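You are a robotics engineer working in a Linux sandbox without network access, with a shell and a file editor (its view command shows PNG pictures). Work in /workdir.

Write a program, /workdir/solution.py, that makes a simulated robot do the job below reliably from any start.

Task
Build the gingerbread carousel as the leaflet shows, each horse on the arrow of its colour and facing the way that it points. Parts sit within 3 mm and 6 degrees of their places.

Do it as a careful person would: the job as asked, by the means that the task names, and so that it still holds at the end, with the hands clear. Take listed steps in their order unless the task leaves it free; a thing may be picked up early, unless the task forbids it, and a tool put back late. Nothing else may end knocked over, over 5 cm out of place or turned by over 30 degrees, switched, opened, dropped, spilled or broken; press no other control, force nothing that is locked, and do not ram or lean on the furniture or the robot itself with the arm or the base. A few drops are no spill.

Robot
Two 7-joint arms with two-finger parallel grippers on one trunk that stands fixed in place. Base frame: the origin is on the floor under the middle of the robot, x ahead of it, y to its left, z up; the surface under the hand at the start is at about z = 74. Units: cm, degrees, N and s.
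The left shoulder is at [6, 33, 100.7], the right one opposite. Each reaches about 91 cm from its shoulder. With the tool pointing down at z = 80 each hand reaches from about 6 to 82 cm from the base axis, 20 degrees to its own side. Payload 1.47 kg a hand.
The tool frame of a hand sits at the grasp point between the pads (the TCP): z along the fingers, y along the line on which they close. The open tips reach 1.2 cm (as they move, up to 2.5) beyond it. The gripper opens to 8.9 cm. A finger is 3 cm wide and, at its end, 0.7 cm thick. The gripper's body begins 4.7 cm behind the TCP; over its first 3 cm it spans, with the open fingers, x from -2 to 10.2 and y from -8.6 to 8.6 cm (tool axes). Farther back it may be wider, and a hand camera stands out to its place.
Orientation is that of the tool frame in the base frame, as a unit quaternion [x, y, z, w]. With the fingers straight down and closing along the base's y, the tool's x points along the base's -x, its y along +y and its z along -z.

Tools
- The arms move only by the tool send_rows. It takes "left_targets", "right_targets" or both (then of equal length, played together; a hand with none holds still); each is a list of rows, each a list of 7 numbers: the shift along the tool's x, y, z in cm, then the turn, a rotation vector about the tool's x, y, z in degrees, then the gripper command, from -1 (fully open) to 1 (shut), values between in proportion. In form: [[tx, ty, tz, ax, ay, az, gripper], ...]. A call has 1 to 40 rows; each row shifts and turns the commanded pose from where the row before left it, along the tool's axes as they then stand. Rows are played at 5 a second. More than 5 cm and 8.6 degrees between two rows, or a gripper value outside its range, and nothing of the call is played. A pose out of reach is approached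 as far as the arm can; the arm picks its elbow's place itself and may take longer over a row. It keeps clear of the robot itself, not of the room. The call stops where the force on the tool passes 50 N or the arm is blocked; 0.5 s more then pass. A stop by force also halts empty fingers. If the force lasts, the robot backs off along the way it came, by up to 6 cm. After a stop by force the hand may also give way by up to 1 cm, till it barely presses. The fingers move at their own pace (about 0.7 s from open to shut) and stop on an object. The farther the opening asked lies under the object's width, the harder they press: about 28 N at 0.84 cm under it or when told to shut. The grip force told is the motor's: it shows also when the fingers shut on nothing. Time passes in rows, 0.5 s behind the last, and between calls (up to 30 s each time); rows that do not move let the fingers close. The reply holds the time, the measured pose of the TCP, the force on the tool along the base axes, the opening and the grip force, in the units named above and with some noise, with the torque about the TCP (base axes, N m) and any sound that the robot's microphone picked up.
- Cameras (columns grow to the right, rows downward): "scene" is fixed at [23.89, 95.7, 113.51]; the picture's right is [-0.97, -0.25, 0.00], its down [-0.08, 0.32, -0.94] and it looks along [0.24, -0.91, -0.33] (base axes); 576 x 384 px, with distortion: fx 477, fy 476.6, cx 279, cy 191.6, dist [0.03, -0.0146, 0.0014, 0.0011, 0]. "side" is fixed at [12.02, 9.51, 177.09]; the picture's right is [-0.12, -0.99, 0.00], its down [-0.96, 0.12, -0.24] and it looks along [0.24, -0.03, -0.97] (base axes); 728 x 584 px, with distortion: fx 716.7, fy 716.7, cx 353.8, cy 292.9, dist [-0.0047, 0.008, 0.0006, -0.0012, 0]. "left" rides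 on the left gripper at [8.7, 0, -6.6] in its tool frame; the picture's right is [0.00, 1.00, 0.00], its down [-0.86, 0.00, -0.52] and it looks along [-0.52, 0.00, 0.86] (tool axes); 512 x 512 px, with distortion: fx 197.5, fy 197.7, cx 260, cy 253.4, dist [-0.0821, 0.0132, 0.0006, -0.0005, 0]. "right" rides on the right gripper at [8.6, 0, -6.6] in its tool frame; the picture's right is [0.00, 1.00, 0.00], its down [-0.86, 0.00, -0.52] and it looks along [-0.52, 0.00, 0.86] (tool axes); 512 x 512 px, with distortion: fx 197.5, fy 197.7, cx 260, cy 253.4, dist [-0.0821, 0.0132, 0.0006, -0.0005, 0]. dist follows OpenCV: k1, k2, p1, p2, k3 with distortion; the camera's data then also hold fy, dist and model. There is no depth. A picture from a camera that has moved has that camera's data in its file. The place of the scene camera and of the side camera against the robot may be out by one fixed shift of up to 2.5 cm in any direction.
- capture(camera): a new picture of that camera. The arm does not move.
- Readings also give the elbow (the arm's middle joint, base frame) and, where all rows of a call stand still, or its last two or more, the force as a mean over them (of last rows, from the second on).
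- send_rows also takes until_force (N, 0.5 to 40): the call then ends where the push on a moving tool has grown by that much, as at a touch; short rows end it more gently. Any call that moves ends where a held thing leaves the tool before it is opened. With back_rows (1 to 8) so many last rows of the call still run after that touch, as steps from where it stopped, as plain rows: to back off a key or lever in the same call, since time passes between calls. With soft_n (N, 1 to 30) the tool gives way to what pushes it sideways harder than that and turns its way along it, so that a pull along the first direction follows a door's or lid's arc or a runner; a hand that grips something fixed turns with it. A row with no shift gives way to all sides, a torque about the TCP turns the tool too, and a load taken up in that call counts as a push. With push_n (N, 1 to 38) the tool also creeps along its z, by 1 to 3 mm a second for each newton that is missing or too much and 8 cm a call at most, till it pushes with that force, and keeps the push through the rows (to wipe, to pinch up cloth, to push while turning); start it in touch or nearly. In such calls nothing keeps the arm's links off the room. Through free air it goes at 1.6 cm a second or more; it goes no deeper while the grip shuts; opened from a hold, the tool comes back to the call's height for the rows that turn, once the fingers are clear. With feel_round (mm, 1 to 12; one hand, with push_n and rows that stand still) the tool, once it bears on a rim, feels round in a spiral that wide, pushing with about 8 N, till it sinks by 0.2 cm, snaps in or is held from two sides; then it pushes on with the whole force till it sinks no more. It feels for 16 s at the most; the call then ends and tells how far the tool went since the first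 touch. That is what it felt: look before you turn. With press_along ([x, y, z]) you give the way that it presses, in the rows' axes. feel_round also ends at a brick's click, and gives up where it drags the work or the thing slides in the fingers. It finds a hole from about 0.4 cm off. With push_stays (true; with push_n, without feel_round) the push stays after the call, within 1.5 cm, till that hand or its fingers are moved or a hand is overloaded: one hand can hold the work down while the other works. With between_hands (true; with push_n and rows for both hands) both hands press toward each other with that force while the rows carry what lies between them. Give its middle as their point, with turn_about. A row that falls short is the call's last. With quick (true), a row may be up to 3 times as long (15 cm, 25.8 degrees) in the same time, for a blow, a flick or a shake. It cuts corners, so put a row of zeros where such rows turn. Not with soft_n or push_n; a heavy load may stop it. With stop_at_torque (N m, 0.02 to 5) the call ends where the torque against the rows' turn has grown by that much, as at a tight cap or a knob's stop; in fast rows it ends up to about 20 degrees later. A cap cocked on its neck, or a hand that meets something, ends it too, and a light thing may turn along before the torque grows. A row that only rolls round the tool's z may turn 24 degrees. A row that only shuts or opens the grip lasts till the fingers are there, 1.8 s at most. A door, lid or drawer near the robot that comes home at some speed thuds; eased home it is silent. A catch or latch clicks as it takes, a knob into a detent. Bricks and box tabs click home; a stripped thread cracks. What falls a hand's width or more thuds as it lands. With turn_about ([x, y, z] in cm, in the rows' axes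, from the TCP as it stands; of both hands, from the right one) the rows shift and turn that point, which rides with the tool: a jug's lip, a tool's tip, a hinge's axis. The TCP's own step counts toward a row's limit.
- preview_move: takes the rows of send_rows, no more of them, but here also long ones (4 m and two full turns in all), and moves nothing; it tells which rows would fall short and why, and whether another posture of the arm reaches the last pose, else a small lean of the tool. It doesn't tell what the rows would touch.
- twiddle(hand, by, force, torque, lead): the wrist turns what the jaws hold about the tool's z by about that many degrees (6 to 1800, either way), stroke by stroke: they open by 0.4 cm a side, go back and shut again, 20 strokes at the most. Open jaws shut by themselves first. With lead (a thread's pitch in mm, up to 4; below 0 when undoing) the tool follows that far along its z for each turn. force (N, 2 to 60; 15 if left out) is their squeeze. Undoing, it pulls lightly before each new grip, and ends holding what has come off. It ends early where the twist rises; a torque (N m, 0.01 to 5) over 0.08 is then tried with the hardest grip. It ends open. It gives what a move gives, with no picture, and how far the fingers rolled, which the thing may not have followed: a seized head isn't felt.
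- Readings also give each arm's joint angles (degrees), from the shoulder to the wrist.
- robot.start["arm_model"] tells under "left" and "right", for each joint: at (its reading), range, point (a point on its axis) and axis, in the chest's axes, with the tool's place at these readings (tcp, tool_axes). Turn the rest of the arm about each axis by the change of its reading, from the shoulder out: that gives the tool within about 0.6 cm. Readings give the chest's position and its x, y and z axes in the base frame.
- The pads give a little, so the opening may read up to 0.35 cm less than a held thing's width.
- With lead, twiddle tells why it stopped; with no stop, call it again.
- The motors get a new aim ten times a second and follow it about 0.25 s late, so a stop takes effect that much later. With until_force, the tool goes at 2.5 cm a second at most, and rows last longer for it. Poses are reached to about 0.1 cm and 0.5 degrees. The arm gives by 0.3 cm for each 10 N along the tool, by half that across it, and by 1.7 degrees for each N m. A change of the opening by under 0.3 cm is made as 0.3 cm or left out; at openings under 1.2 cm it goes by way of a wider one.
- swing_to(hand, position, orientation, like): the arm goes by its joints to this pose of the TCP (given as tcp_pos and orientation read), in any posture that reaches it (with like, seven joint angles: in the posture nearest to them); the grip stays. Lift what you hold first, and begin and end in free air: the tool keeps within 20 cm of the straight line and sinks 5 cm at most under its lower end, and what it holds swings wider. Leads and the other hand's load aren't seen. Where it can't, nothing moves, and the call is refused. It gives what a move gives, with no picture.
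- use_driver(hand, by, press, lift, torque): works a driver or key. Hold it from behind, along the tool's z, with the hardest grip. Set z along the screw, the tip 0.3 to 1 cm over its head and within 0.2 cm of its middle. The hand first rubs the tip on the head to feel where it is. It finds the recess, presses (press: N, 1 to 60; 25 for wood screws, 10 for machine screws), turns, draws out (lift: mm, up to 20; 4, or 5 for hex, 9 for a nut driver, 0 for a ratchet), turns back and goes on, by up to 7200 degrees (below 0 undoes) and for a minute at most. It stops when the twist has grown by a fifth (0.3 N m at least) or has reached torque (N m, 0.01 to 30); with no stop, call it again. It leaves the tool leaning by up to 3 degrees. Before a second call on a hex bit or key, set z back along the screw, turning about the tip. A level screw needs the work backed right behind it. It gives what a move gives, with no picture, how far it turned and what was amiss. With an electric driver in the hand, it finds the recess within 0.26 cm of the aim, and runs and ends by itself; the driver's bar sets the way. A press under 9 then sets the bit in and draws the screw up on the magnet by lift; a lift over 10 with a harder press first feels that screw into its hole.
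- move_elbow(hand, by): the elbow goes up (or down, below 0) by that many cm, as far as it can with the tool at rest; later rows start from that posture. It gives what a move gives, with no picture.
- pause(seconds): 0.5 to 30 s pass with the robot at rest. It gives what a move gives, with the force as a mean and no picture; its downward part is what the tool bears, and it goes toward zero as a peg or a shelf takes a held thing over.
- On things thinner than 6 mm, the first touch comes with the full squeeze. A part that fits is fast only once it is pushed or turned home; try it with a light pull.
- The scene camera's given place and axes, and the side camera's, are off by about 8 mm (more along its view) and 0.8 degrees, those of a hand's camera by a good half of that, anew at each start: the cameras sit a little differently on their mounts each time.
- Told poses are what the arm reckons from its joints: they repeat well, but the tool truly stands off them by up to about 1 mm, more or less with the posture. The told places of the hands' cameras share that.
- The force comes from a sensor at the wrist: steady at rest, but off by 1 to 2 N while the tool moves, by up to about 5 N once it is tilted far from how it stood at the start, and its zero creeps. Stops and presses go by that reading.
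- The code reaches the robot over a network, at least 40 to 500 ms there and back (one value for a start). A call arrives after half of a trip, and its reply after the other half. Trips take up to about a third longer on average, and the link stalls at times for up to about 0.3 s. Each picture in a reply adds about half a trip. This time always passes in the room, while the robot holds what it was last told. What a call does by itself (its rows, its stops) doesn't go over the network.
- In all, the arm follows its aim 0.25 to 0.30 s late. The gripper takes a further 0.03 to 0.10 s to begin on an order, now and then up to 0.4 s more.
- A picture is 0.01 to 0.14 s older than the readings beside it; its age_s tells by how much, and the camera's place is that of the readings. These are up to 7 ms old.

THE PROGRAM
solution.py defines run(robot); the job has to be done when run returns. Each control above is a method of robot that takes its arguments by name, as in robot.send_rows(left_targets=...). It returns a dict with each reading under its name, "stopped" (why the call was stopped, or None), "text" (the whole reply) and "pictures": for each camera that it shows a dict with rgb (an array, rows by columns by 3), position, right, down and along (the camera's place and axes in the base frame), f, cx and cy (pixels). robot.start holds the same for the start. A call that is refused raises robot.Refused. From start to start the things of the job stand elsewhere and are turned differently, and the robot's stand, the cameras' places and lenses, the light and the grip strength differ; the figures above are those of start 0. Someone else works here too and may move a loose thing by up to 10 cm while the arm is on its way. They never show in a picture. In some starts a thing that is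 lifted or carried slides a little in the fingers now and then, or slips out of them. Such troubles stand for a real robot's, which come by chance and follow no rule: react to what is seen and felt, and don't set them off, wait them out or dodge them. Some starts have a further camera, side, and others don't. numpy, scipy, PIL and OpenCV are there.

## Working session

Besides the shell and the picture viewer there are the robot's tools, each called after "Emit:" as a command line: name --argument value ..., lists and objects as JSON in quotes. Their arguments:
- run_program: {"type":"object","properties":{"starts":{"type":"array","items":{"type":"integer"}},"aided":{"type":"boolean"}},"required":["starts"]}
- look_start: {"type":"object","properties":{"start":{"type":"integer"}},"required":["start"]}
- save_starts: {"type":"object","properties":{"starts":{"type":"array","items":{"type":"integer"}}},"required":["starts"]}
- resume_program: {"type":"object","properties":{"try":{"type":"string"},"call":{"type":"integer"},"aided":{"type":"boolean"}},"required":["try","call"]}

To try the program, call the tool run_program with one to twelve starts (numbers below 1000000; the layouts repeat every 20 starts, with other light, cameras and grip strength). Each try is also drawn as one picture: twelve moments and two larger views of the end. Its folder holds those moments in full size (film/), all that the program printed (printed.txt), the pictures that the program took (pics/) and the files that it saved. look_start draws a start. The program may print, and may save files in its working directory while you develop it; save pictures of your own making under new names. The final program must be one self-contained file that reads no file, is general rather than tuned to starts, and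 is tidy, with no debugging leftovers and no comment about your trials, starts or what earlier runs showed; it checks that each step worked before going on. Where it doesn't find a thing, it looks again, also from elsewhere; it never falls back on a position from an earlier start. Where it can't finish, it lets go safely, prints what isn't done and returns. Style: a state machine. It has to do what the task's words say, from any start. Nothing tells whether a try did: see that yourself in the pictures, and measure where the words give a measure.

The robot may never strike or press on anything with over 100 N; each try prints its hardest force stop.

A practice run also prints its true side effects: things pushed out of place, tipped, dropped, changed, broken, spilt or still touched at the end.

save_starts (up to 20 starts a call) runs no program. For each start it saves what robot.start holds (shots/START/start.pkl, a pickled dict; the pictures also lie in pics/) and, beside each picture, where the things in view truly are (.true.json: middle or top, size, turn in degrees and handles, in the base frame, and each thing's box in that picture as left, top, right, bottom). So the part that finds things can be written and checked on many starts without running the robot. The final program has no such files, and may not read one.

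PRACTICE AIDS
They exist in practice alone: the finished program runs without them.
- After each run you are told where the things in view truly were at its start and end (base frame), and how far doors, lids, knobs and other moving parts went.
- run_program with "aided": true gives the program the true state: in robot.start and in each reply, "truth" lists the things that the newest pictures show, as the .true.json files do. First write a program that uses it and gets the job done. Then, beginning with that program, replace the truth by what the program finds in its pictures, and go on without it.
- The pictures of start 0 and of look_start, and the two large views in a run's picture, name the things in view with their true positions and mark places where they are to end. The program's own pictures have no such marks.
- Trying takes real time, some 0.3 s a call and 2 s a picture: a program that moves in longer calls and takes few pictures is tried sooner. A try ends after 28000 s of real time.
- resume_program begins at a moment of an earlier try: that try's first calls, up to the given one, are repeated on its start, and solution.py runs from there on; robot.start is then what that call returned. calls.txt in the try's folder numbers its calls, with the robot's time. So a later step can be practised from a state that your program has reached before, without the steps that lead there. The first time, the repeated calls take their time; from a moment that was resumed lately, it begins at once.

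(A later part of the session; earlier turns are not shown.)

Emit:
run_program --starts '[42,43,44,45,46,47,48,49,50,51,52,53]'

```text
start 42: the program ran to its end; ended at 1218 s after 371 calls; force stops 0; side effects: none; picture: runs/033_start42/film.png
truly, at the start (base frame, cm): gingerbread base middle [48.6, 12.7, 76.9], turned -90.0 degrees; pink gingerbread horse middle [51.8, -20.5, 79.0], turned -180.0 degrees; blue gingerbread horse middle [51.7, -4.9, 79.0], turned 0.0 degrees; green gingerbread horse middle [51.8, -25.7, 79.0], turned 0.0 degrees; yellow gingerbread horse middle [51.7, -10.1, 79.0], turned -180.0 degrees; purple gingerbread horse middle [51.8, -15.3, 79.0], turned 0.0 degrees; wafer column middle [34.1, 29.1, 80.8], turned -90.0 degrees; candy stick middle [37.2, -9.0, 82.6], turned -90.0 degrees; gumdrop middle [31.9, 23.0, 76.5], turned -90.0 degrees; candy stick middle [37.2, -13.6, 82.6], turned -90.0 degrees; gumdrop middle [31.9, 17.8, 76.5], turned -90.0 degrees; candy stick middle [37.3, -18.2, 82.6], turned -90.0 degrees; gumdrop middle [31.9, 12.6, 76.5], turned -90.0 degrees; candy stick middle [37.3, -22.8, 82.6], turned -90.0 degrees; gumdrop middle [32.0, 7.4, 76.5], turned -90.0 degrees; candy stick middle [37.3, -27.4, 82.6], turned -90.0 degrees
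truly, at the end (base frame, cm): gingerbread base middle [48.6, 12.7, 76.9], turned -90.0 degrees; pink gingerbread horse middle [42.2, 12.7, 79.8], turned -89.0 degrees; blue gingerbread horse middle [46.7, 6.6, 79.8], turned -17.0 degrees; green gingerbread horse middle [53.8, 8.9, 79.8], turned 54.0 degrees; yellow gingerbread horse middle [53.8, 16.4, 79.8], turned 127.0 degrees; purple gingerbread horse middle [46.6, 18.7, 79.8], turned -162.0 degrees; wafer column middle [48.6, 12.7, 82.2], turned -106.0 degrees; candy stick middle [51.0, 20.1, 82.6], turned -45.0 degrees; gumdrop middle [31.9, 23.0, 76.5], turned -90.0 degrees; candy stick middle [42.3, 17.2, 82.6], turned -60.0 degrees; gumdrop middle [31.9, 17.8, 76.5], turned -90.0 degrees; candy stick middle [56.5, 12.7, 82.6], turned -46.0 degrees; gumdrop middle [31.9, 12.6, 76.5], turned -90.0 degrees; candy stick middle [40.1, 0.6, 75.9], turned -155.0 degrees; gumdrop middle [32.0, 7.4, 76.5], turned -90.0 degrees; candy stick middle [37.3, -27.4, 82.6], turned -90.0 degrees
The pink horse has left the fingers.
The stick has left the fingers.
Stopped: the stick was not found
Not done: stick, stick, roof, gumdrop, gumdrop, gumdrop, gumdrop, gumdrop, cone, star
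real 3706 s

start 43: the program ran to its end; ended at 795 s after 288 calls; force stops 0; side effects: none; picture: runs/033_start43/film.png
truly, at the start (base frame, cm): gingerbread base middle [43.3, 17.2, 76.9], turned -91.0 degrees; pink gingerbread horse middle [45.9, -16.1, 79.0], turned 179.0 degrees; blue gingerbread horse middle [46.1, -0.5, 79.0], turned -1.0 degrees; green gingerbread horse middle [45.8, -21.3, 79.0], turned -1.0 degrees; yellow gingerbread horse middle [46.0, -5.7, 79.0], turned 179.0 degrees; purple gingerbread horse middle [46.0, -10.9, 79.0], turned -1.0 degrees; wafer column middle [29.0, 33.9, 80.8], turned -91.0 degrees; candy stick middle [31.5, -4.3, 82.6], turned -91.0 degrees; gumdrop middle [26.7, 27.8, 76.5], turned -91.0 degrees; candy stick middle [31.5, -8.9, 82.6], turned -91.0 degrees; gumdrop middle [26.7, 22.6, 76.5], turned -91.0 degrees; candy stick middle [31.4, -13.5, 82.6], turned -91.0 degrees; gumdrop middle [26.6, 17.4, 76.5], turned -91.0 degrees; candy stick middle [31.4, -18.1, 82.6], turned -91.0 degrees; gumdrop middle [26.5, 12.2, 76.5], turned -91.0 degrees; candy stick middle [31.3, -22.7, 82.6], turned -91.0 degrees
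truly, at the end (base frame, cm): gingerbread base middle [43.3, 17.2, 76.9], turned -91.0 degrees; pink gingerbread horse middle [36.9, 17.3, 79.8], turned -91.0 degrees; blue gingerbread horse middle [41.3, 11.1, 79.8], turned -18.0 degrees; green gingerbread horse middle [48.4, 13.3, 79.8], turned 54.0 degrees; yellow gingerbread horse middle [48.5, 20.9, 79.8], turned 126.0 degrees; purple gingerbread horse middle [41.4, 23.3, 79.8], turned -163.0 degrees; wafer column middle [43.3, 17.2, 82.2], turned -120.0 degrees; candy stick middle [38.0, -1.5, 81.2], turned -168.0 degrees; gumdrop middle [26.7, 27.8, 76.5], turned -91.0 degrees; candy stick middle [31.5, -8.9, 82.6], turned -91.0 degrees; gumdrop middle [26.7, 22.6, 76.5], turned -91.0 degrees; candy stick middle [31.4, -13.5, 82.6], turned -91.0 degrees; gumdrop middle [26.6, 17.4, 76.5], turned -91.0 degrees; candy stick middle [31.4, -18.1, 82.6], turned -91.0 degrees; gumdrop middle [26.5, 12.2, 76.5], turned -91.0 degrees; candy stick middle [31.3, -22.7, 82.6], turned -91.0 degrees
The green horse has left the fingers.
The stick has left the fingers.
Stopped: the stick was not found
Not done: stick, stick, stick, stick, stick, roof, gumdrop, gumdrop, gumdrop, gumdrop, gumdrop, cone, star
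real 2468 s

start 44: the program ran to its end; ended at 1338 s after 432 calls; force stops 0; side effects: none; picture: runs/033_start44/film.png
truly, at the start (base frame, cm): gingerbread base middle [53.7, 2.9, 76.9], turned -90.0 degrees; pink gingerbread horse middle [56.9, -30.3, 79.0], turned -180.0 degrees; blue gingerbread horse middle [56.8, -14.7, 79.0], turned 0.0 degrees; green gingerbread horse middle [56.9, -35.5, 79.0], turned 0.0 degrees; yellow gingerbread horse middle [56.8, -19.9, 79.0], turned -180.0 degrees; purple gingerbread horse middle [56.8, -25.1, 79.0], turned 0.0 degrees; wafer column middle [39.1, 19.3, 80.8], turned -90.0 degrees; candy stick middle [42.3, -18.8, 82.6], turned -90.0 degrees; gumdrop middle [37.0, 13.2, 76.5], turned -90.0 degrees; candy stick middle [42.3, -23.4, 82.6], turned -90.0 degrees; gumdrop middle [37.0, 8.0, 76.5], turned -90.0 degrees; candy stick middle [42.4, -28.0, 82.6], turned -90.0 degrees; gumdrop middle [37.0, 2.8, 76.5], turned -90.0 degrees; candy stick middle [42.4, -32.6, 82.6], turned -90.0 degrees; gumdrop middle [37.0, -2.4, 76.5], turned -90.0 degrees; candy stick middle [42.4, -37.2, 82.6], turned -90.0 degrees
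truly, at the end (base frame, cm): gingerbread base middle [53.7, 2.9, 76.9], turned -90.0 degrees; pink gingerbread horse middle [47.3, 2.8, 79.8], turned -89.0 degrees; blue gingerbread horse middle [51.3, -31.8, 75.8], turned -147.0 degrees; green gingerbread horse middle [58.9, -0.9, 79.8], turned 55.0 degrees; yellow gingerbread horse middle [58.9, 6.6, 79.8], turned 126.0 degrees; purple gingerbread horse middle [51.7, 9.0, 79.8], turned -161.0 degrees; wafer column middle [53.7, 2.8, 82.2], turned -89.0 degrees; candy stick middle [56.1, 10.3, 82.6], turned -50.0 degrees; gumdrop middle [37.0, 13.2, 76.5], turned -90.0 degrees; candy stick middle [47.4, 7.4, 82.6], turned -90.0 degrees; gumdrop middle [37.0, 8.0, 76.5], turned -90.0 degrees; candy stick middle [61.5, 2.9, 82.6], turned -104.0 degrees; gumdrop middle [37.0, 2.8, 76.5], turned -90.0 degrees; candy stick middle [47.4, -1.7, 82.6], turned -105.0 degrees; gumdrop middle [37.0, -2.4, 76.5], turned -90.0 degrees; candy stick middle [53.5, -11.0, 81.2], turned -67.0 degrees
The blue horse has left the fingers.
Stopped: the blue horse was not found
The stick has left the fingers.
Stopped: the stick was not found
Not done: stick, roof, gumdrop, gumdrop, gumdrop, gumdrop, gumdrop, cone, star
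real 3729 s

start 45: the program ran to its end; ended at 2808 s after 914 calls; force stops 0; side effects: horse blue broken; picture: runs/033_start45/film.png
truly, at the start (base frame, cm): gingerbread base middle [48.5, 10.4, 76.9], turned -91.0 degrees; pink gingerbread horse middle [51.2, -22.8, 79.0], turned 179.0 degrees; blue gingerbread horse middle [51.3, -7.2, 79.0], turned -1.0 degrees; green gingerbread horse middle [51.1, -28.0, 79.0], turned -1.0 degrees; yellow gingerbread horse middle [51.2, -12.4, 79.0], turned 179.0 degrees; purple gingerbread horse middle [51.2, -17.6, 79.0], turned -1.0 degrees; wafer column middle [34.1, 27.0, 80.8], turned -91.0 degrees; candy stick middle [36.8, -11.1, 82.6], turned -91.0 degrees; gumdrop middle [31.8, 21.0, 76.5], turned -91.0 degrees; candy stick middle [36.7, -15.7, 82.6], turned -91.0 degrees; gumdrop middle [31.8, 15.8, 76.5], turned -91.0 degrees; candy stick middle [36.7, -20.3, 82.6], turned -91.0 degrees; gumdrop middle [31.8, 10.6, 76.5], turned -91.0 degrees; candy stick middle [36.6, -24.9, 82.6], turned -91.0 degrees; gumdrop middle [31.7, 5.4, 76.5], turned -91.0 degrees; candy stick middle [36.6, -29.5, 82.6], turned -91.0 degrees
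truly, at the end (base frame, cm): gingerbread base middle [48.5, 10.4, 76.9], turned -91.0 degrees; pink gingerbread horse middle [42.0, 10.5, 79.8], turned -91.0 degrees; blue gingerbread horse middle [-776.4, 426.6, -5998.1], turned 36.0 degrees; green gingerbread horse middle [51.1, -28.0, 79.0], turned -1.0 degrees; yellow gingerbread horse middle [53.7, 14.1, 79.8], turned 126.0 degrees; purple gingerbread horse middle [46.6, 16.5, 79.8], turned -163.0 degrees; wafer column middle [48.4, 10.4, 82.2], turned -106.0 degrees; candy stick middle [51.0, 17.8, 82.6], turned -46.0 degrees; gumdrop middle [50.9, 3.0, 88.3], turned -137.0 degrees; candy stick middle [42.2, 15.0, 82.6], turned 117.0 degrees; gumdrop middle [42.2, 15.0, 88.3], turned -15.0 degrees; candy stick middle [56.3, 10.3, 82.6], turned -61.0 degrees; gumdrop middle [56.4, 10.3, 88.3], turned 57.0 degrees; candy stick middle [42.1, 5.9, 82.6], turned -91.0 degrees; gumdrop middle [50.9, 17.9, 88.3], turned -43.0 degrees; candy stick middle [50.8, 3.0, 82.6], turned -46.0 degrees
The blue horse has left the fingers.
Stopped: the blue horse was not found
Stopped: something broke
The stick has left the fingers.
The gumdrop has left the fingers.
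The cone has left the fingers.
real 6935 s

start 46: the program ran to its end; ended at 909 s after 332 calls; force stops 0; side effects: none; picture: runs/033_start46/film.png
truly, at the start (base frame, cm): gingerbread base middle [48.5, 7.9, 76.9], turned -90.0 degrees; pink gingerbread horse middle [51.5, -25.3, 79.0], turned -180.0 degrees; blue gingerbread horse middle [51.5, -9.7, 79.0], turned 0.0 degrees; green gingerbread horse middle [51.5, -30.5, 79.0], turned 0.0 degrees; yellow gingerbread horse middle [51.5, -14.9, 79.0], turned -180.0 degrees; purple gingerbread horse middle [51.5, -20.1, 79.0], turned 0.0 degrees; wafer column middle [34.0, 24.4, 80.8], turned -90.0 degrees; candy stick middle [37.0, -13.7, 82.6], turned -90.0 degrees; gumdrop middle [31.8, 18.3, 76.5], turned -90.0 degrees; candy stick middle [37.0, -18.3, 82.6], turned -90.0 degrees; gumdrop middle [31.8, 13.1, 76.5], turned -90.0 degrees; candy stick middle [37.0, -22.9, 82.6], turned -90.0 degrees; gumdrop middle [31.8, 7.9, 76.5], turned -90.0 degrees; candy stick middle [37.0, -27.5, 82.6], turned -90.0 degrees; gumdrop middle [31.8, 2.7, 76.5], turned -90.0 degrees; candy stick middle [37.0, -32.1, 82.6], turned -90.0 degrees
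truly, at the end (base frame, cm): gingerbread base middle [48.5, 7.9, 76.9], turned -90.0 degrees; pink gingerbread horse middle [42.1, 7.9, 79.8], turned -90.0 degrees; blue gingerbread horse middle [46.5, 1.8, 79.8], turned -18.0 degrees; green gingerbread horse middle [53.7, 4.1, 79.8], turned 54.0 degrees; yellow gingerbread horse middle [53.7, 11.7, 79.8], turned 126.0 degrees; purple gingerbread horse middle [46.5, 14.0, 79.8], turned -162.0 degrees; wafer column middle [48.5, 7.9, 82.2], turned -104.0 degrees; candy stick middle [31.7, -6.9, 81.2], turned -76.0 degrees; gumdrop middle [31.8, 18.3, 76.5], turned -90.0 degrees; candy stick middle [37.0, -18.3, 82.6], turned -90.0 degrees; gumdrop middle [31.8, 13.1, 76.5], turned -90.0 degrees; candy stick middle [37.0, -22.9, 82.6], turned -90.0 degrees; gumdrop middle [31.8, 7.9, 76.5], turned -90.0 degrees; candy stick middle [37.0, -27.5, 82.6], turned -90.0 degrees; gumdrop middle [31.8, 2.7, 76.5], turned -90.0 degrees; candy stick middle [37.0, -32.1, 82.6], turned -90.0 degrees
The purple horse has left the fingers.
The stick has left the fingers.
Stopped: the stick was not found
Not done: stick, stick, stick, stick, stick, roof, gumdrop, gumdrop, gumdrop, gumdrop, gumdrop, cone, star
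real 3091 s

start 47: the program did not end by itself; ended at 908 s after 357 calls; force stops 0; side effects: horse purple broken; picture: runs/033_start47/film.png
truly, at the start (base frame, cm): gingerbread base middle [48.1, 4.8, 76.9], turned -89.0 degrees; pink gingerbread horse middle [51.7, -28.4, 79.0], turned -179.0 degrees; blue gingerbread horse middle [51.4, -12.8, 79.0], turned 1.0 degrees; green gingerbread horse middle [51.8, -33.6, 79.0], turned 1.0 degrees; yellow gingerbread horse middle [51.5, -18.0, 79.0], turned -179.0 degrees; purple gingerbread horse middle [51.6, -23.2, 79.0], turned 1.0 degrees; wafer column middle [33.4, 21.0, 80.8], turned -89.0 degrees; candy stick middle [37.0, -17.0, 82.6], turned -89.0 degrees; gumdrop middle [31.3, 14.9, 76.5], turned -89.0 degrees; candy stick middle [37.1, -21.6, 82.6], turned -89.0 degrees; gumdrop middle [31.4, 9.7, 76.5], turned -89.0 degrees; candy stick middle [37.2, -26.2, 82.6], turned -89.0 degrees; gumdrop middle [31.5, 4.5, 76.5], turned -89.0 degrees; candy stick middle [37.2, -30.8, 82.6], turned -89.0 degrees; gumdrop middle [31.5, -0.7, 76.5], turned -89.0 degrees; candy stick middle [37.3, -35.4, 82.6], turned -89.0 degrees
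truly, at the end (base frame, cm): gingerbread base middle [48.1, 4.8, 76.9], turned -89.0 degrees; pink gingerbread horse middle [41.8, 4.7, 79.8], turned -89.0 degrees; blue gingerbread horse middle [46.2, -1.3, 79.8], turned -17.0 degrees; green gingerbread horse middle [53.5, 1.0, 79.8], turned 55.0 degrees; yellow gingerbread horse middle [38.8, 43.3, 76.2], turned -119.0 degrees; purple gingerbread horse middle [-775.3, 714.6, -5997.0], turned -1.0 degrees; wafer column middle [50.2, 2.1, 81.5], turned -87.0 degrees; candy stick middle [37.0, -17.0, 82.6], turned -89.0 degrees; gumdrop middle [31.3, 14.9, 76.5], turned -89.0 degrees; candy stick middle [37.1, -21.6, 82.6], turned -89.0 degrees; gumdrop middle [31.4, 9.7, 76.5], turned -89.0 degrees; candy stick middle [37.2, -26.2, 82.6], turned -89.0 degrees; gumdrop middle [31.5, 4.5, 76.5], turned -89.0 degrees; candy stick middle [37.2, -30.8, 82.6], turned -89.0 degrees; gumdrop middle [31.5, -0.7, 76.5], turned -89.0 degrees; candy stick middle [37.3, -35.4, 82.6], turned -89.0 degrees
The yellow horse has left the fingers.
Stopped: the yellow horse could not be taken to its seat
Stopped: something broke

start 48: the program ran to its end; ended at 1115 s after 382 calls; force stops 0; side effects: none; picture: runs/033_start48/film.png
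truly, at the start (base frame, cm): gingerbread base middle [43.4, 2.8, 76.9], turned -91.0 degrees; pink gingerbread horse middle [46.0, -30.5, 79.0], turned 179.0 degrees; blue gingerbread horse middle [46.1, -14.9, 79.0], turned -1.0 degrees; green gingerbread horse middle [45.9, -35.7, 79.0], turned -1.0 degrees; yellow gingerbread horse middle [46.1, -20.1, 79.0], turned 179.0 degrees; purple gingerbread horse middle [46.0, -25.3, 79.0], turned -1.0 degrees; wafer column middle [29.1, 19.5, 80.8], turned -91.0 degrees; candy stick middle [31.6, -18.7, 82.6], turned -91.0 degrees; gumdrop middle [26.8, 13.4, 76.5], turned -91.0 degrees; candy stick middle [31.5, -23.3, 82.6], turned -91.0 degrees; gumdrop middle [26.7, 8.2, 76.5], turned -91.0 degrees; candy stick middle [31.5, -27.9, 82.6], turned -91.0 degrees; gumdrop middle [26.7, 3.0, 76.5], turned -91.0 degrees; candy stick middle [31.4, -32.5, 82.6], turned -91.0 degrees; gumdrop middle [26.6, -2.2, 76.5], turned -91.0 degrees; candy stick middle [31.4, -37.1, 82.6], turned -91.0 degrees
truly, at the end (base frame, cm): gingerbread base middle [43.4, 2.8, 76.9], turned -91.0 degrees; pink gingerbread horse middle [37.0, 2.9, 79.8], turned -91.0 degrees; blue gingerbread horse middle [41.3, -3.3, 79.8], turned -18.0 degrees; green gingerbread horse middle [48.5, -1.1, 79.8], turned 53.0 degrees; yellow gingerbread horse middle [48.6, 6.5, 79.8], turned 126.0 degrees; purple gingerbread horse middle [41.5, 8.9, 79.8], turned -162.0 degrees; wafer column middle [43.4, 2.8, 82.2], turned -105.0 degrees; candy stick middle [45.8, 10.2, 82.6], turned -61.0 degrees; gumdrop middle [26.8, 13.4, 76.5], turned -91.0 degrees; candy stick middle [37.1, 7.4, 82.6], turned -90.0 degrees; gumdrop middle [26.7, 8.2, 76.5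], turned -91.0 degrees; candy stick middle [31.2, -6.8, 81.2], turned -46.0 degrees; gumdrop middle [26.7, 3.0, 76.5], turned -91.0 degrees; candy stick middle [31.4, -32.5, 82.6], turned -91.0 degrees; gumdrop middle [26.6, -2.2, 76.5], turned -91.0 degrees; candy stick middle [31.4, -37.1, 82.6], turned -91.0 degrees
The purple horse has left the fingers.
The stick has left the fingers.
Stopped: the stick was not found
Not done: stick, stick, stick, roof, gumdrop, gumdrop, gumdrop, gumdrop, gumdrop, cone, star
real 3498 s

start 49: the program ran to its end; ended at 1627 s after 494 calls; force stops 0; side effects: none; picture: runs/033_start49/film.png
truly, at the start (base frame, cm): gingerbread base middle [41.8, 1.8, 76.9], turned -90.0 degrees; pink gingerbread horse middle [44.9, -31.4, 79.0], turned -180.0 degrees; blue gingerbread horse middle [44.9, -15.8, 79.0], turned 0.0 degrees; green gingerbread horse middle [44.9, -36.6, 79.0], turned 0.0 degrees; yellow gingerbread horse middle [44.9, -21.0, 79.0], turned -180.0 degrees; purple gingerbread horse middle [44.9, -26.2, 79.0], turned 0.0 degrees; wafer column middle [27.3, 18.2, 80.8], turned -90.0 degrees; candy stick middle [30.4, -19.8, 82.6], turned -90.0 degrees; gumdrop middle [25.1, 12.1, 76.5], turned -90.0 degrees; candy stick middle [30.4, -24.4, 82.6], turned -90.0 degrees; gumdrop middle [25.1, 6.9, 76.5], turned -90.0 degrees; candy stick middle [30.4, -29.0, 82.6], turned -90.0 degrees; gumdrop middle [25.1, 1.7, 76.5], turned -90.0 degrees; candy stick middle [30.4, -33.6, 82.6], turned -90.0 degrees; gumdrop middle [25.2, -3.5, 76.5], turned -90.0 degrees; candy stick middle [30.4, -38.2, 82.6], turned -90.0 degrees
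truly, at the end (base frame, cm): gingerbread base middle [41.8, 1.8, 76.9], turned -90.0 degrees; pink gingerbread horse middle [46.6, 16.9, 75.8], turned 90.0 degrees; blue gingerbread horse middle [39.9, -4.3, 79.8], turned -17.0 degrees; green gingerbread horse middle [47.0, -2.0, 79.8], turned 55.0 degrees; yellow gingerbread horse middle [47.0, 5.6, 79.8], turned 126.0 degrees; purple gingerbread horse middle [39.9, 7.8, 79.8], turned -162.0 degrees; wafer column middle [41.8, 1.8, 82.2], turned -121.0 degrees; candy stick middle [44.2, 9.2, 82.6], turned -90.0 degrees; gumdrop middle [25.1, 12.1, 76.5], turned -90.0 degrees; candy stick middle [35.5, 6.4, 82.6], turned -75.0 degrees; gumdrop middle [25.1, 6.9, 76.5], turned -90.0 degrees; candy stick middle [49.6, 1.8, 82.6], turned -90.0 degrees; gumdrop middle [25.1, 1.7, 76.5], turned -90.0 degrees; candy stick middle [35.5, -2.8, 82.6], turned 0.0 degrees; gumdrop middle [25.2, -3.5, 76.5], turned -90.0 degrees; candy stick middle [30.4, -38.3, 82.6], turned -87.0 degrees
The pink horse has left the fingers.
Stopped: the pink horse could not be measured
The stick has left the fingers.
Stopped: the stick lies where it cannot be picked up
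Not done: stick, roof, gumdrop, gumdrop, gumdrop, gumdrop, gumdrop, cone, star
real 3742 s

start 50: the program ran to its end; ended at 1736 s after 616 calls; force stops 0; side effects: none; picture: runs/033_start50/film.png
truly, at the start (base frame, cm): gingerbread base middle [47.3, 4.0, 76.9], turned -90.0 degrees; pink gingerbread horse middle [50.6, -29.2, 79.0], turned -180.0 degrees; blue gingerbread horse middle [50.4, -13.6, 79.0], turned 0.0 degrees; green gingerbread horse middle [50.6, -34.4, 79.0], turned 0.0 degrees; yellow gingerbread horse middle [50.5, -18.8, 79.0], turned -180.0 degrees; purple gingerbread horse middle [50.5, -24.0, 79.0], turned 0.0 degrees; wafer column middle [32.7, 20.4, 80.8], turned -90.0 degrees; candy stick middle [36.0, -17.7, 82.6], turned -90.0 degrees; gumdrop middle [30.5, 14.3, 76.5], turned -90.0 degrees; candy stick middle [36.0, -22.3, 82.6], turned -90.0 degrees; gumdrop middle [30.6, 9.1, 76.5], turned -90.0 degrees; candy stick middle [36.0, -26.9, 82.6], turned -90.0 degrees; gumdrop middle [30.6, 3.9, 76.5], turned -90.0 degrees; candy stick middle [36.1, -31.5, 82.6], turned -90.0 degrees; gumdrop middle [30.6, -1.3, 76.5], turned -90.0 degrees; candy stick middle [36.1, -36.1, 82.6], turned -90.0 degrees
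truly, at the end (base frame, cm): gingerbread base middle [47.3, 4.0, 76.9], turned -90.0 degrees; pink gingerbread horse middle [40.9, 3.9, 79.8], turned -89.0 degrees; blue gingerbread horse middle [30.4, 37.8, 75.8], turned 28.0 degrees; green gingerbread horse middle [52.5, 0.3, 79.8], turned 55.0 degrees; yellow gingerbread horse middle [52.4, 7.8, 79.8], turned 127.0 degrees; purple gingerbread horse middle [45.3, 10.0, 79.8], turned -161.0 degrees; wafer column middle [47.3, 4.0, 82.2], turned -89.0 degrees; candy stick middle [49.6, 11.4, 82.6], turned -60.0 degrees; gumdrop middle [30.5, 14.3, 76.5], turned -90.0 degrees; candy stick middle [40.9, 8.5, 82.6], turned -90.0 degrees; gumdrop middle [30.6, 9.1, 76.5], turned -90.0 degrees; candy stick middle [55.1, 4.0, 82.6], turned -104.0 degrees; gumdrop middle [30.6, 3.9, 76.5], turned -90.0 degrees; candy stick middle [41.0, -0.6, 82.6], turned 12.0 degrees; gumdrop middle [30.6, -1.3, 76.5], turned -90.0 degrees; candy stick middle [42.0, -22.3, 81.2], turned -57.0 degrees
The blue horse has left the fingers.
Stopped: the blue horse could not be taken to its seat
The stick has left the fingers.
The stick has left the fingers.
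Stopped: the stick was not found
Not done: stick, roof, gumdrop, gumdrop, gumdrop, gumdrop, gumdrop, cone, star
real 4341 s

start 51: the program ran to its end; ended at 827 s after 312 calls; force stops 0; side effects: none; picture: runs/033_start51/film.png
truly, at the start (base frame, cm): gingerbread base middle [42.8, 14.6, 76.9], turned -90.0 degrees; pink gingerbread horse middle [45.6, -18.6, 79.0], turned 180.0 degrees; blue gingerbread horse middle [45.7, -3.0, 79.0], turned 0.0 degrees; green gingerbread horse middle [45.5, -23.8, 79.0], turned 0.0 degrees; yellow gingerbread horse middle [45.6, -8.2, 79.0], turned 180.0 degrees; purple gingerbread horse middle [45.6, -13.4, 79.0], turned 0.0 degrees; wafer column middle [28.4, 31.2, 80.8], turned -90.0 degrees; candy stick middle [31.2, -6.9, 82.6], turned -90.0 degrees; gumdrop middle [26.2, 25.1, 76.5], turned -90.0 degrees; candy stick middle [31.1, -11.5, 82.6], turned -90.0 degrees; gumdrop middle [26.1, 19.9, 76.5], turned -90.0 degrees; candy stick middle [31.1, -16.1, 82.6], turned -90.0 degrees; gumdrop middle [26.1, 14.7, 76.5], turned -90.0 degrees; candy stick middle [31.1, -20.7, 82.6], turned -90.0 degrees; gumdrop middle [26.1, 9.5, 76.5], turned -90.0 degrees; candy stick middle [31.0, -25.3, 82.6], turned -90.0 degrees
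truly, at the end (base frame, cm): gingerbread base middle [42.8, 14.6, 76.9], turned -90.0 degrees; pink gingerbread horse middle [36.4, 14.7, 79.8], turned -91.0 degrees; blue gingerbread horse middle [40.8, 8.5, 79.8], turned -19.0 degrees; green gingerbread horse middle [48.0, 10.8, 79.8], turned 53.0 degrees; yellow gingerbread horse middle [48.0, 18.3, 79.8], turned 126.0 degrees; purple gingerbread horse middle [40.8, 20.7, 79.8], turned -162.0 degrees; wafer column middle [42.8, 14.6, 82.2], turned -120.0 degrees; candy stick middle [45.3, 22.0, 82.6], turned -45.0 degrees; gumdrop middle [26.2, 25.1, 76.5], turned -90.0 degrees; candy stick middle [36.5, 19.2, 82.6], turned -61.0 degrees; gumdrop middle [26.1, 19.9, 76.5], turned -90.0 degrees; candy stick middle [37.3, -6.4, 81.2], turned -80.0 degrees; gumdrop middle [26.1, 14.7, 76.5], turned -90.0 degrees; candy stick middle [31.1, -20.7, 82.6], turned -90.0 degrees; gumdrop middle [26.1, 9.5, 76.5], turned -90.0 degrees; candy stick middle [31.0, -25.3, 82.6], turned -90.0 degrees
The blue horse has left the fingers.
The stick has left the fingers.
Stopped: the stick was not found
Not done: stick, stick, stick, roof, gumdrop, gumdrop, gumdrop, gumdrop, gumdrop, cone, star
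real 2966 s

start 52: the program ran to its end; ended at 709 s after 275 calls; force stops 0; side effects: none; picture: runs/033_start52/film.png
truly, at the start (base frame, cm): gingerbread base middle [43.4, 8.0, 76.9], turned -90.0 degrees; pink gingerbread horse middle [46.5, -25.2, 79.0], turned -180.0 degrees; blue gingerbread horse middle [46.5, -9.6, 79.0], turned 0.0 degrees; green gingerbread horse middle [46.5, -30.4, 79.0], turned 0.0 degrees; yellow gingerbread horse middle [46.5, -14.8, 79.0], turned -180.0 degrees; purple gingerbread horse middle [46.5, -20.0, 79.0], turned 0.0 degrees; wafer column middle [28.9, 24.4, 80.8], turned -90.0 degrees; candy stick middle [32.0, -13.7, 82.6], turned -90.0 degrees; gumdrop middle [26.7, 18.3, 76.5], turned -90.0 degrees; candy stick middle [32.0, -18.3, 82.6], turned -90.0 degrees; gumdrop middle [26.7, 13.1, 76.5], turned -90.0 degrees; candy stick middle [32.0, -22.9, 82.6], turned -90.0 degrees; gumdrop middle [26.7, 7.9, 76.5], turned -90.0 degrees; candy stick middle [32.0, -27.5, 82.6], turned -90.0 degrees; gumdrop middle [26.7, 2.7, 76.5], turned -90.0 degrees; candy stick middle [32.0, -32.1, 82.6], turned -90.0 degrees
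truly, at the end (base frame, cm): gingerbread base middle [43.4, 8.0, 76.9], turned -90.0 degrees; pink gingerbread horse middle [37.0, 7.9, 79.8], turned -90.0 degrees; blue gingerbread horse middle [41.5, 1.9, 79.8], turned -18.0 degrees; green gingerbread horse middle [48.6, 4.2, 79.8], turned 54.0 degrees; yellow gingerbread horse middle [48.5, 11.7, 79.8], turned 126.0 degrees; purple gingerbread horse middle [41.5, 14.0, 79.8], turned -162.0 degrees; wafer column middle [43.5, 8.0, 82.2], turned -108.0 degrees; candy stick middle [56.5, 12.5, 74.5], turned -8.0 degrees; gumdrop middle [26.7, 18.3, 76.5], turned -90.0 degrees; candy stick middle [32.0, -18.3, 82.6], turned -90.0 degrees; gumdrop middle [26.7, 13.1, 76.5], turned -90.0 degrees; candy stick middle [32.0, -22.9, 82.6], turned -90.0 degrees; gumdrop middle [26.7, 7.9, 76.5], turned -90.0 degrees; candy stick middle [32.0, -27.5, 82.6], turned -90.0 degrees; gumdrop middle [26.7, 2.7, 76.5], turned -90.0 degrees; candy stick middle [32.0, -32.1, 82.6], turned -90.0 degrees
The green horse has left the fingers.
The stick has left the fingers.
Stopped: the stick lies where it cannot be picked up
Not done: stick, stick, stick, stick, stick, roof, gumdrop, gumdrop, gumdrop, gumdrop, gumdrop, cone, star
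real 1924 s

start 53: the program ran to its end; ended at 872 s after 372 calls; force stops 0; side effects: none; picture: runs/033_start53/film.png
truly, at the start (base frame, cm): gingerbread base middle [43.1, 11.7, 76.9], turned -90.0 degrees; pink gingerbread horse middle [46.4, -21.5, 79.0], turned -180.0 degrees; blue gingerbread horse middle [46.3, -5.9, 79.0], turned 0.0 degrees; green gingerbread horse middle [46.4, -26.7, 79.0], turned 0.0 degrees; yellow gingerbread horse middle [46.3, -11.1, 79.0], turned -180.0 degrees; purple gingerbread horse middle [46.3, -16.3, 79.0], turned 0.0 degrees; wafer column middle [28.5, 28.1, 80.8], turned -90.0 degrees; candy stick middle [31.8, -10.0, 82.6], turned -90.0 degrees; gumdrop middle [26.4, 22.0, 76.5], turned -90.0 degrees; candy stick middle [31.8, -14.6, 82.6], turned -90.0 degrees; gumdrop middle [26.4, 16.8, 76.5], turned -90.0 degrees; candy stick middle [31.9, -19.2, 82.6], turned -90.0 degrees; gumdrop middle [26.4, 11.6, 76.5], turned -90.0 degrees; candy stick middle [31.9, -23.8, 82.6], turned -90.0 degrees; gumdrop middle [26.5, 6.4, 76.5], turned -90.0 degrees; candy stick middle [31.9, -28.4, 82.6], turned -90.0 degrees
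truly, at the end (base frame, cm): gingerbread base middle [43.1, 11.7, 76.9], turned -90.0 degrees; pink gingerbread horse middle [36.7, 11.6, 79.8], turned -90.0 degrees; blue gingerbread horse middle [41.2, 5.6, 79.8], turned -17.0 degrees; green gingerbread horse middle [48.3, 7.9, 79.8], turned 54.0 degrees; yellow gingerbread horse middle [48.3, 15.5, 79.8], turned 127.0 degrees; purple gingerbread horse middle [41.1, 17.8, 79.8], turned -162.0 degrees; wafer column middle [43.1, 11.7, 82.2], turned -106.0 degrees; candy stick middle [45.5, 19.1, 82.6], turned -44.0 degrees; gumdrop middle [26.4, 22.0, 76.5], turned -90.0 degrees; candy stick middle [36.8, 16.3, 82.6], turned -60.0 degrees; gumdrop middle [26.4, 16.8, 76.5], turned -90.0 degrees; candy stick middle [50.9, 11.8, 82.6], turned -60.0 degrees; gumdrop middle [26.4, 11.6, 76.5], turned -90.0 degrees; candy stick middle [36.8, 7.1, 82.6], turned -75.0 degrees; gumdrop middle [26.5, 6.4, 76.5], turned -90.0 degrees; candy stick middle [56.6, -0.1, 74.5], turned 170.0 degrees
The purple horse has left the fingers.
The stick has left the fingers.
Stopped: the stick was not found
Not done: stick, roof, gumdrop, gumdrop, gumdrop, gumdrop, gumdrop, cone, star
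real 2712 s
```

```bash
cd /workdir; cat > rc.sh <<'E'
# sh rc.sh RUN : recovery events
grep -E "DROPPED|MISHAP|heard|Error|^== (lost|search|inspect|plan_righting|pick_up|set_down|back_out|approach .* -> choose|take .* -> choose|check .* -> search|choose .* lean [1-9])" runs/$1/trace.txt | sed -e 's/  */ /g; s/ cpu [0-9.]*//; s/ \[(.*//; s/^== //; s/\(\.[0-9]\)[0-9]*/\1/g; s/ horse//' | grep -v "^lost" | cut -c1-${2:-120}
E
for s in 42 43 44 46 47 48; do echo "=== $s"; sh rc.sh 033_start$s; done
```

```text
=== 42
#96 t248.1 [carry pink] send_rows right 24 [45.3, 1.6, 90.8] e(3.1 -11.0 -0.0) F[0.0, -0.2, 0.1] o0.8 g0.1 ['heard: thud
 DROPPED pink 18 [ -3.3 -11.0 6.7]
search pink -> inspect n 106
inspect pink -> choose n 117 mid [46.4 -1.2 78.4] axis [ 0. -0. 1.] y [ 0.7 -0.6 -0. ]
#269 t686.3 [carry stick] send_rows right 23 [40.8, -1.4, 96.4] e(-1.5 -9.6 -0.0) F[0.2, -0.4, 0.6] o0.8 g0.1 ['heard: t
 DROPPED stick 17 [ -7.8 -14.1 8.0]
search stick -> inspect n 296
inspect stick -> search n 308 
search stick -> inspect n 324
inspect stick -> search n 336 
 MISHAP the stick was not found
search stick -> give_up n 370
=== 43
 DROPPED green 12 [ 3.6 -26.9 6.8]
search green -> inspect n 155
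inspect green -> choose n 166 mid [ 46.3 -12.4 80.1] axis [0. 0. 1.] y [-0.2 0.9 -0. ]
#215 t501.2 [carry stick] send_rows left 18 [33.9, 0.5, 101.1] e(-11.7 -24.0 0.0) F[0.5, 0.3, 0.6] o0.8 g0.0 ['heard: th
 DROPPED stick 12 [ -9.1 -16.6 12.7]
search stick -> inspect n 224
inspect stick -> choose n 235 mid [39.5 -0.9 75.7] axis [ 0.9 -0.0 0.2] y [ 0.1 -0.7 -0.6]
plan_righting stick -> pick_up n 235 left pick [41.2 -0.9 78.6 ] y-0 p20 put [37.3 -0.6 83.5 ] y-60 p-55 -55.0
pick_up stick -> set_down n 243 
set_down stick -> choose n 251 mid [38.5 -2.6 81.1] axis [0. 0. 1.] y [-0.3 -0.9 0. ]
approach stick -> choose n 254 
 MISHAP the stick was not found
search stick -> give_up n 287
=== 44
 DROPPED blue 8 [ 1.7 -14.7 6.8]
search blue -> inspect n 127
inspect blue -> choose n 138 mid [ 56.7 -13.4 79.5] axis [-0.0 0.5 0.8 ] y [-0.0 0.8 -0.5 ]
plan_righting blue -> pick_up n 138 right pick [ 56.7 -14.5 79.7] y-90 p-0 put [ 50.4 -27.2 78.4] y-0 p31 30.6
pick_up blue -> search n 146 
 MISHAP the blue was not found
search blue -> give_up n 180
approach green -> choose n 185 
approach green -> choose n 190 
approach green -> choose n 195 
search green -> inspect n 202
inspect green -> choose n 213 mid [ 56.9 -35.6 79.0] axis [-0. 0. 1.] y [-0.0 1. -0. ]
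approach green -> choose n 218 
search green -> inspect n 225
inspect green -> choose n 236 mid [ 56.4 -35.8 79.3] axis [-0.2 -0.1 0.9] y [-0.0 0.9 0.1]
#368 t1009.6 [carry stick] send_rows right 28 [54.6, -8.1, 96.3] e(-1.4 -3.6 0.0) F[0.1, -0.5, 1.2] o0.7 g0.1 ['heard: t
 DROPPED stick 22 [ 0.8 -11.0 7.9]
search stick -> inspect n 386
inspect stick -> search n 397 
 MISHAP the stick was not found
search stick -> give_up n 431
=== 46
 DROPPED purple 8 [ 2.5 -25.3 6.8]
search purple -> inspect n 87
inspect purple -> choose n 98 mid [ 51.4 -20.0 79.0] axis [-0. -0. 1.] y [-0.0 1. 0. ]
 DROPPED stick 5 [-11.5 -21.5 5.6]
back_out stick -> lost n 222 
search stick -> inspect n 239
inspect stick -> search n 250 
search stick -> inspect n 256
inspect stick -> choose n 268 mid [ 36.9 -13.7 81.6] axis [ 0. 0. -1.] y [-0.9 0.1 -0. ]
plan_righting stick -> pick_up n 268 right pick [ 37.1 -13.4 82.4] y52 p35 put [31.6 -6.7 82.0] y60 p35 None
pick_up stick -> set_down n 276 
set_down stick -> inspect n 284 mid [31.5 -6.9 81.2] axis [-0.0 0.0 -1. ] y [-1. 0.0 0.0]
inspect stick -> search n 297 
 MISHAP the stick was not found
search stick -> give_up n 331
=== 47
=== 48
 DROPPED purple 10 [ 2.2 -22.7 6.8]
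search purple -> inspect n 88
inspect purple -> choose n 99 mid [ 45.7 -22.4 80.2] axis [0. 0. 1.] y [-0.2 0.9 0. ]
 DROPPED stick 8 [ -9.5 -27.6 8.0]
search stick -> inspect n 269
inspect stick -> choose n 280 mid [ 31.4 -27.7 81.7] axis [-0. 0. -1.] y [-0.9 -0.2 -0. ]
plan_righting stick -> pick_up n 280 left pick [ 31.2 -26.7 82.3] y-81 p-55 put [30.7 -6.1 81.8] y-60 p-55 None
pick_up stick -> set_down n 289 
set_down stick -> inspect n 299 mid [31.2 -6.9 81.4] axis [-0.0 -0.0 -1. ] y [-0.8 -0.5 0.0]
inspect stick -> search n 311 
search stick -> inspect n 336
inspect stick -> search n 347 
 MISHAP the stick was not found
search stick -> give_up n 381grep: runs/033_start47/trace.txt: No such file or directory
```

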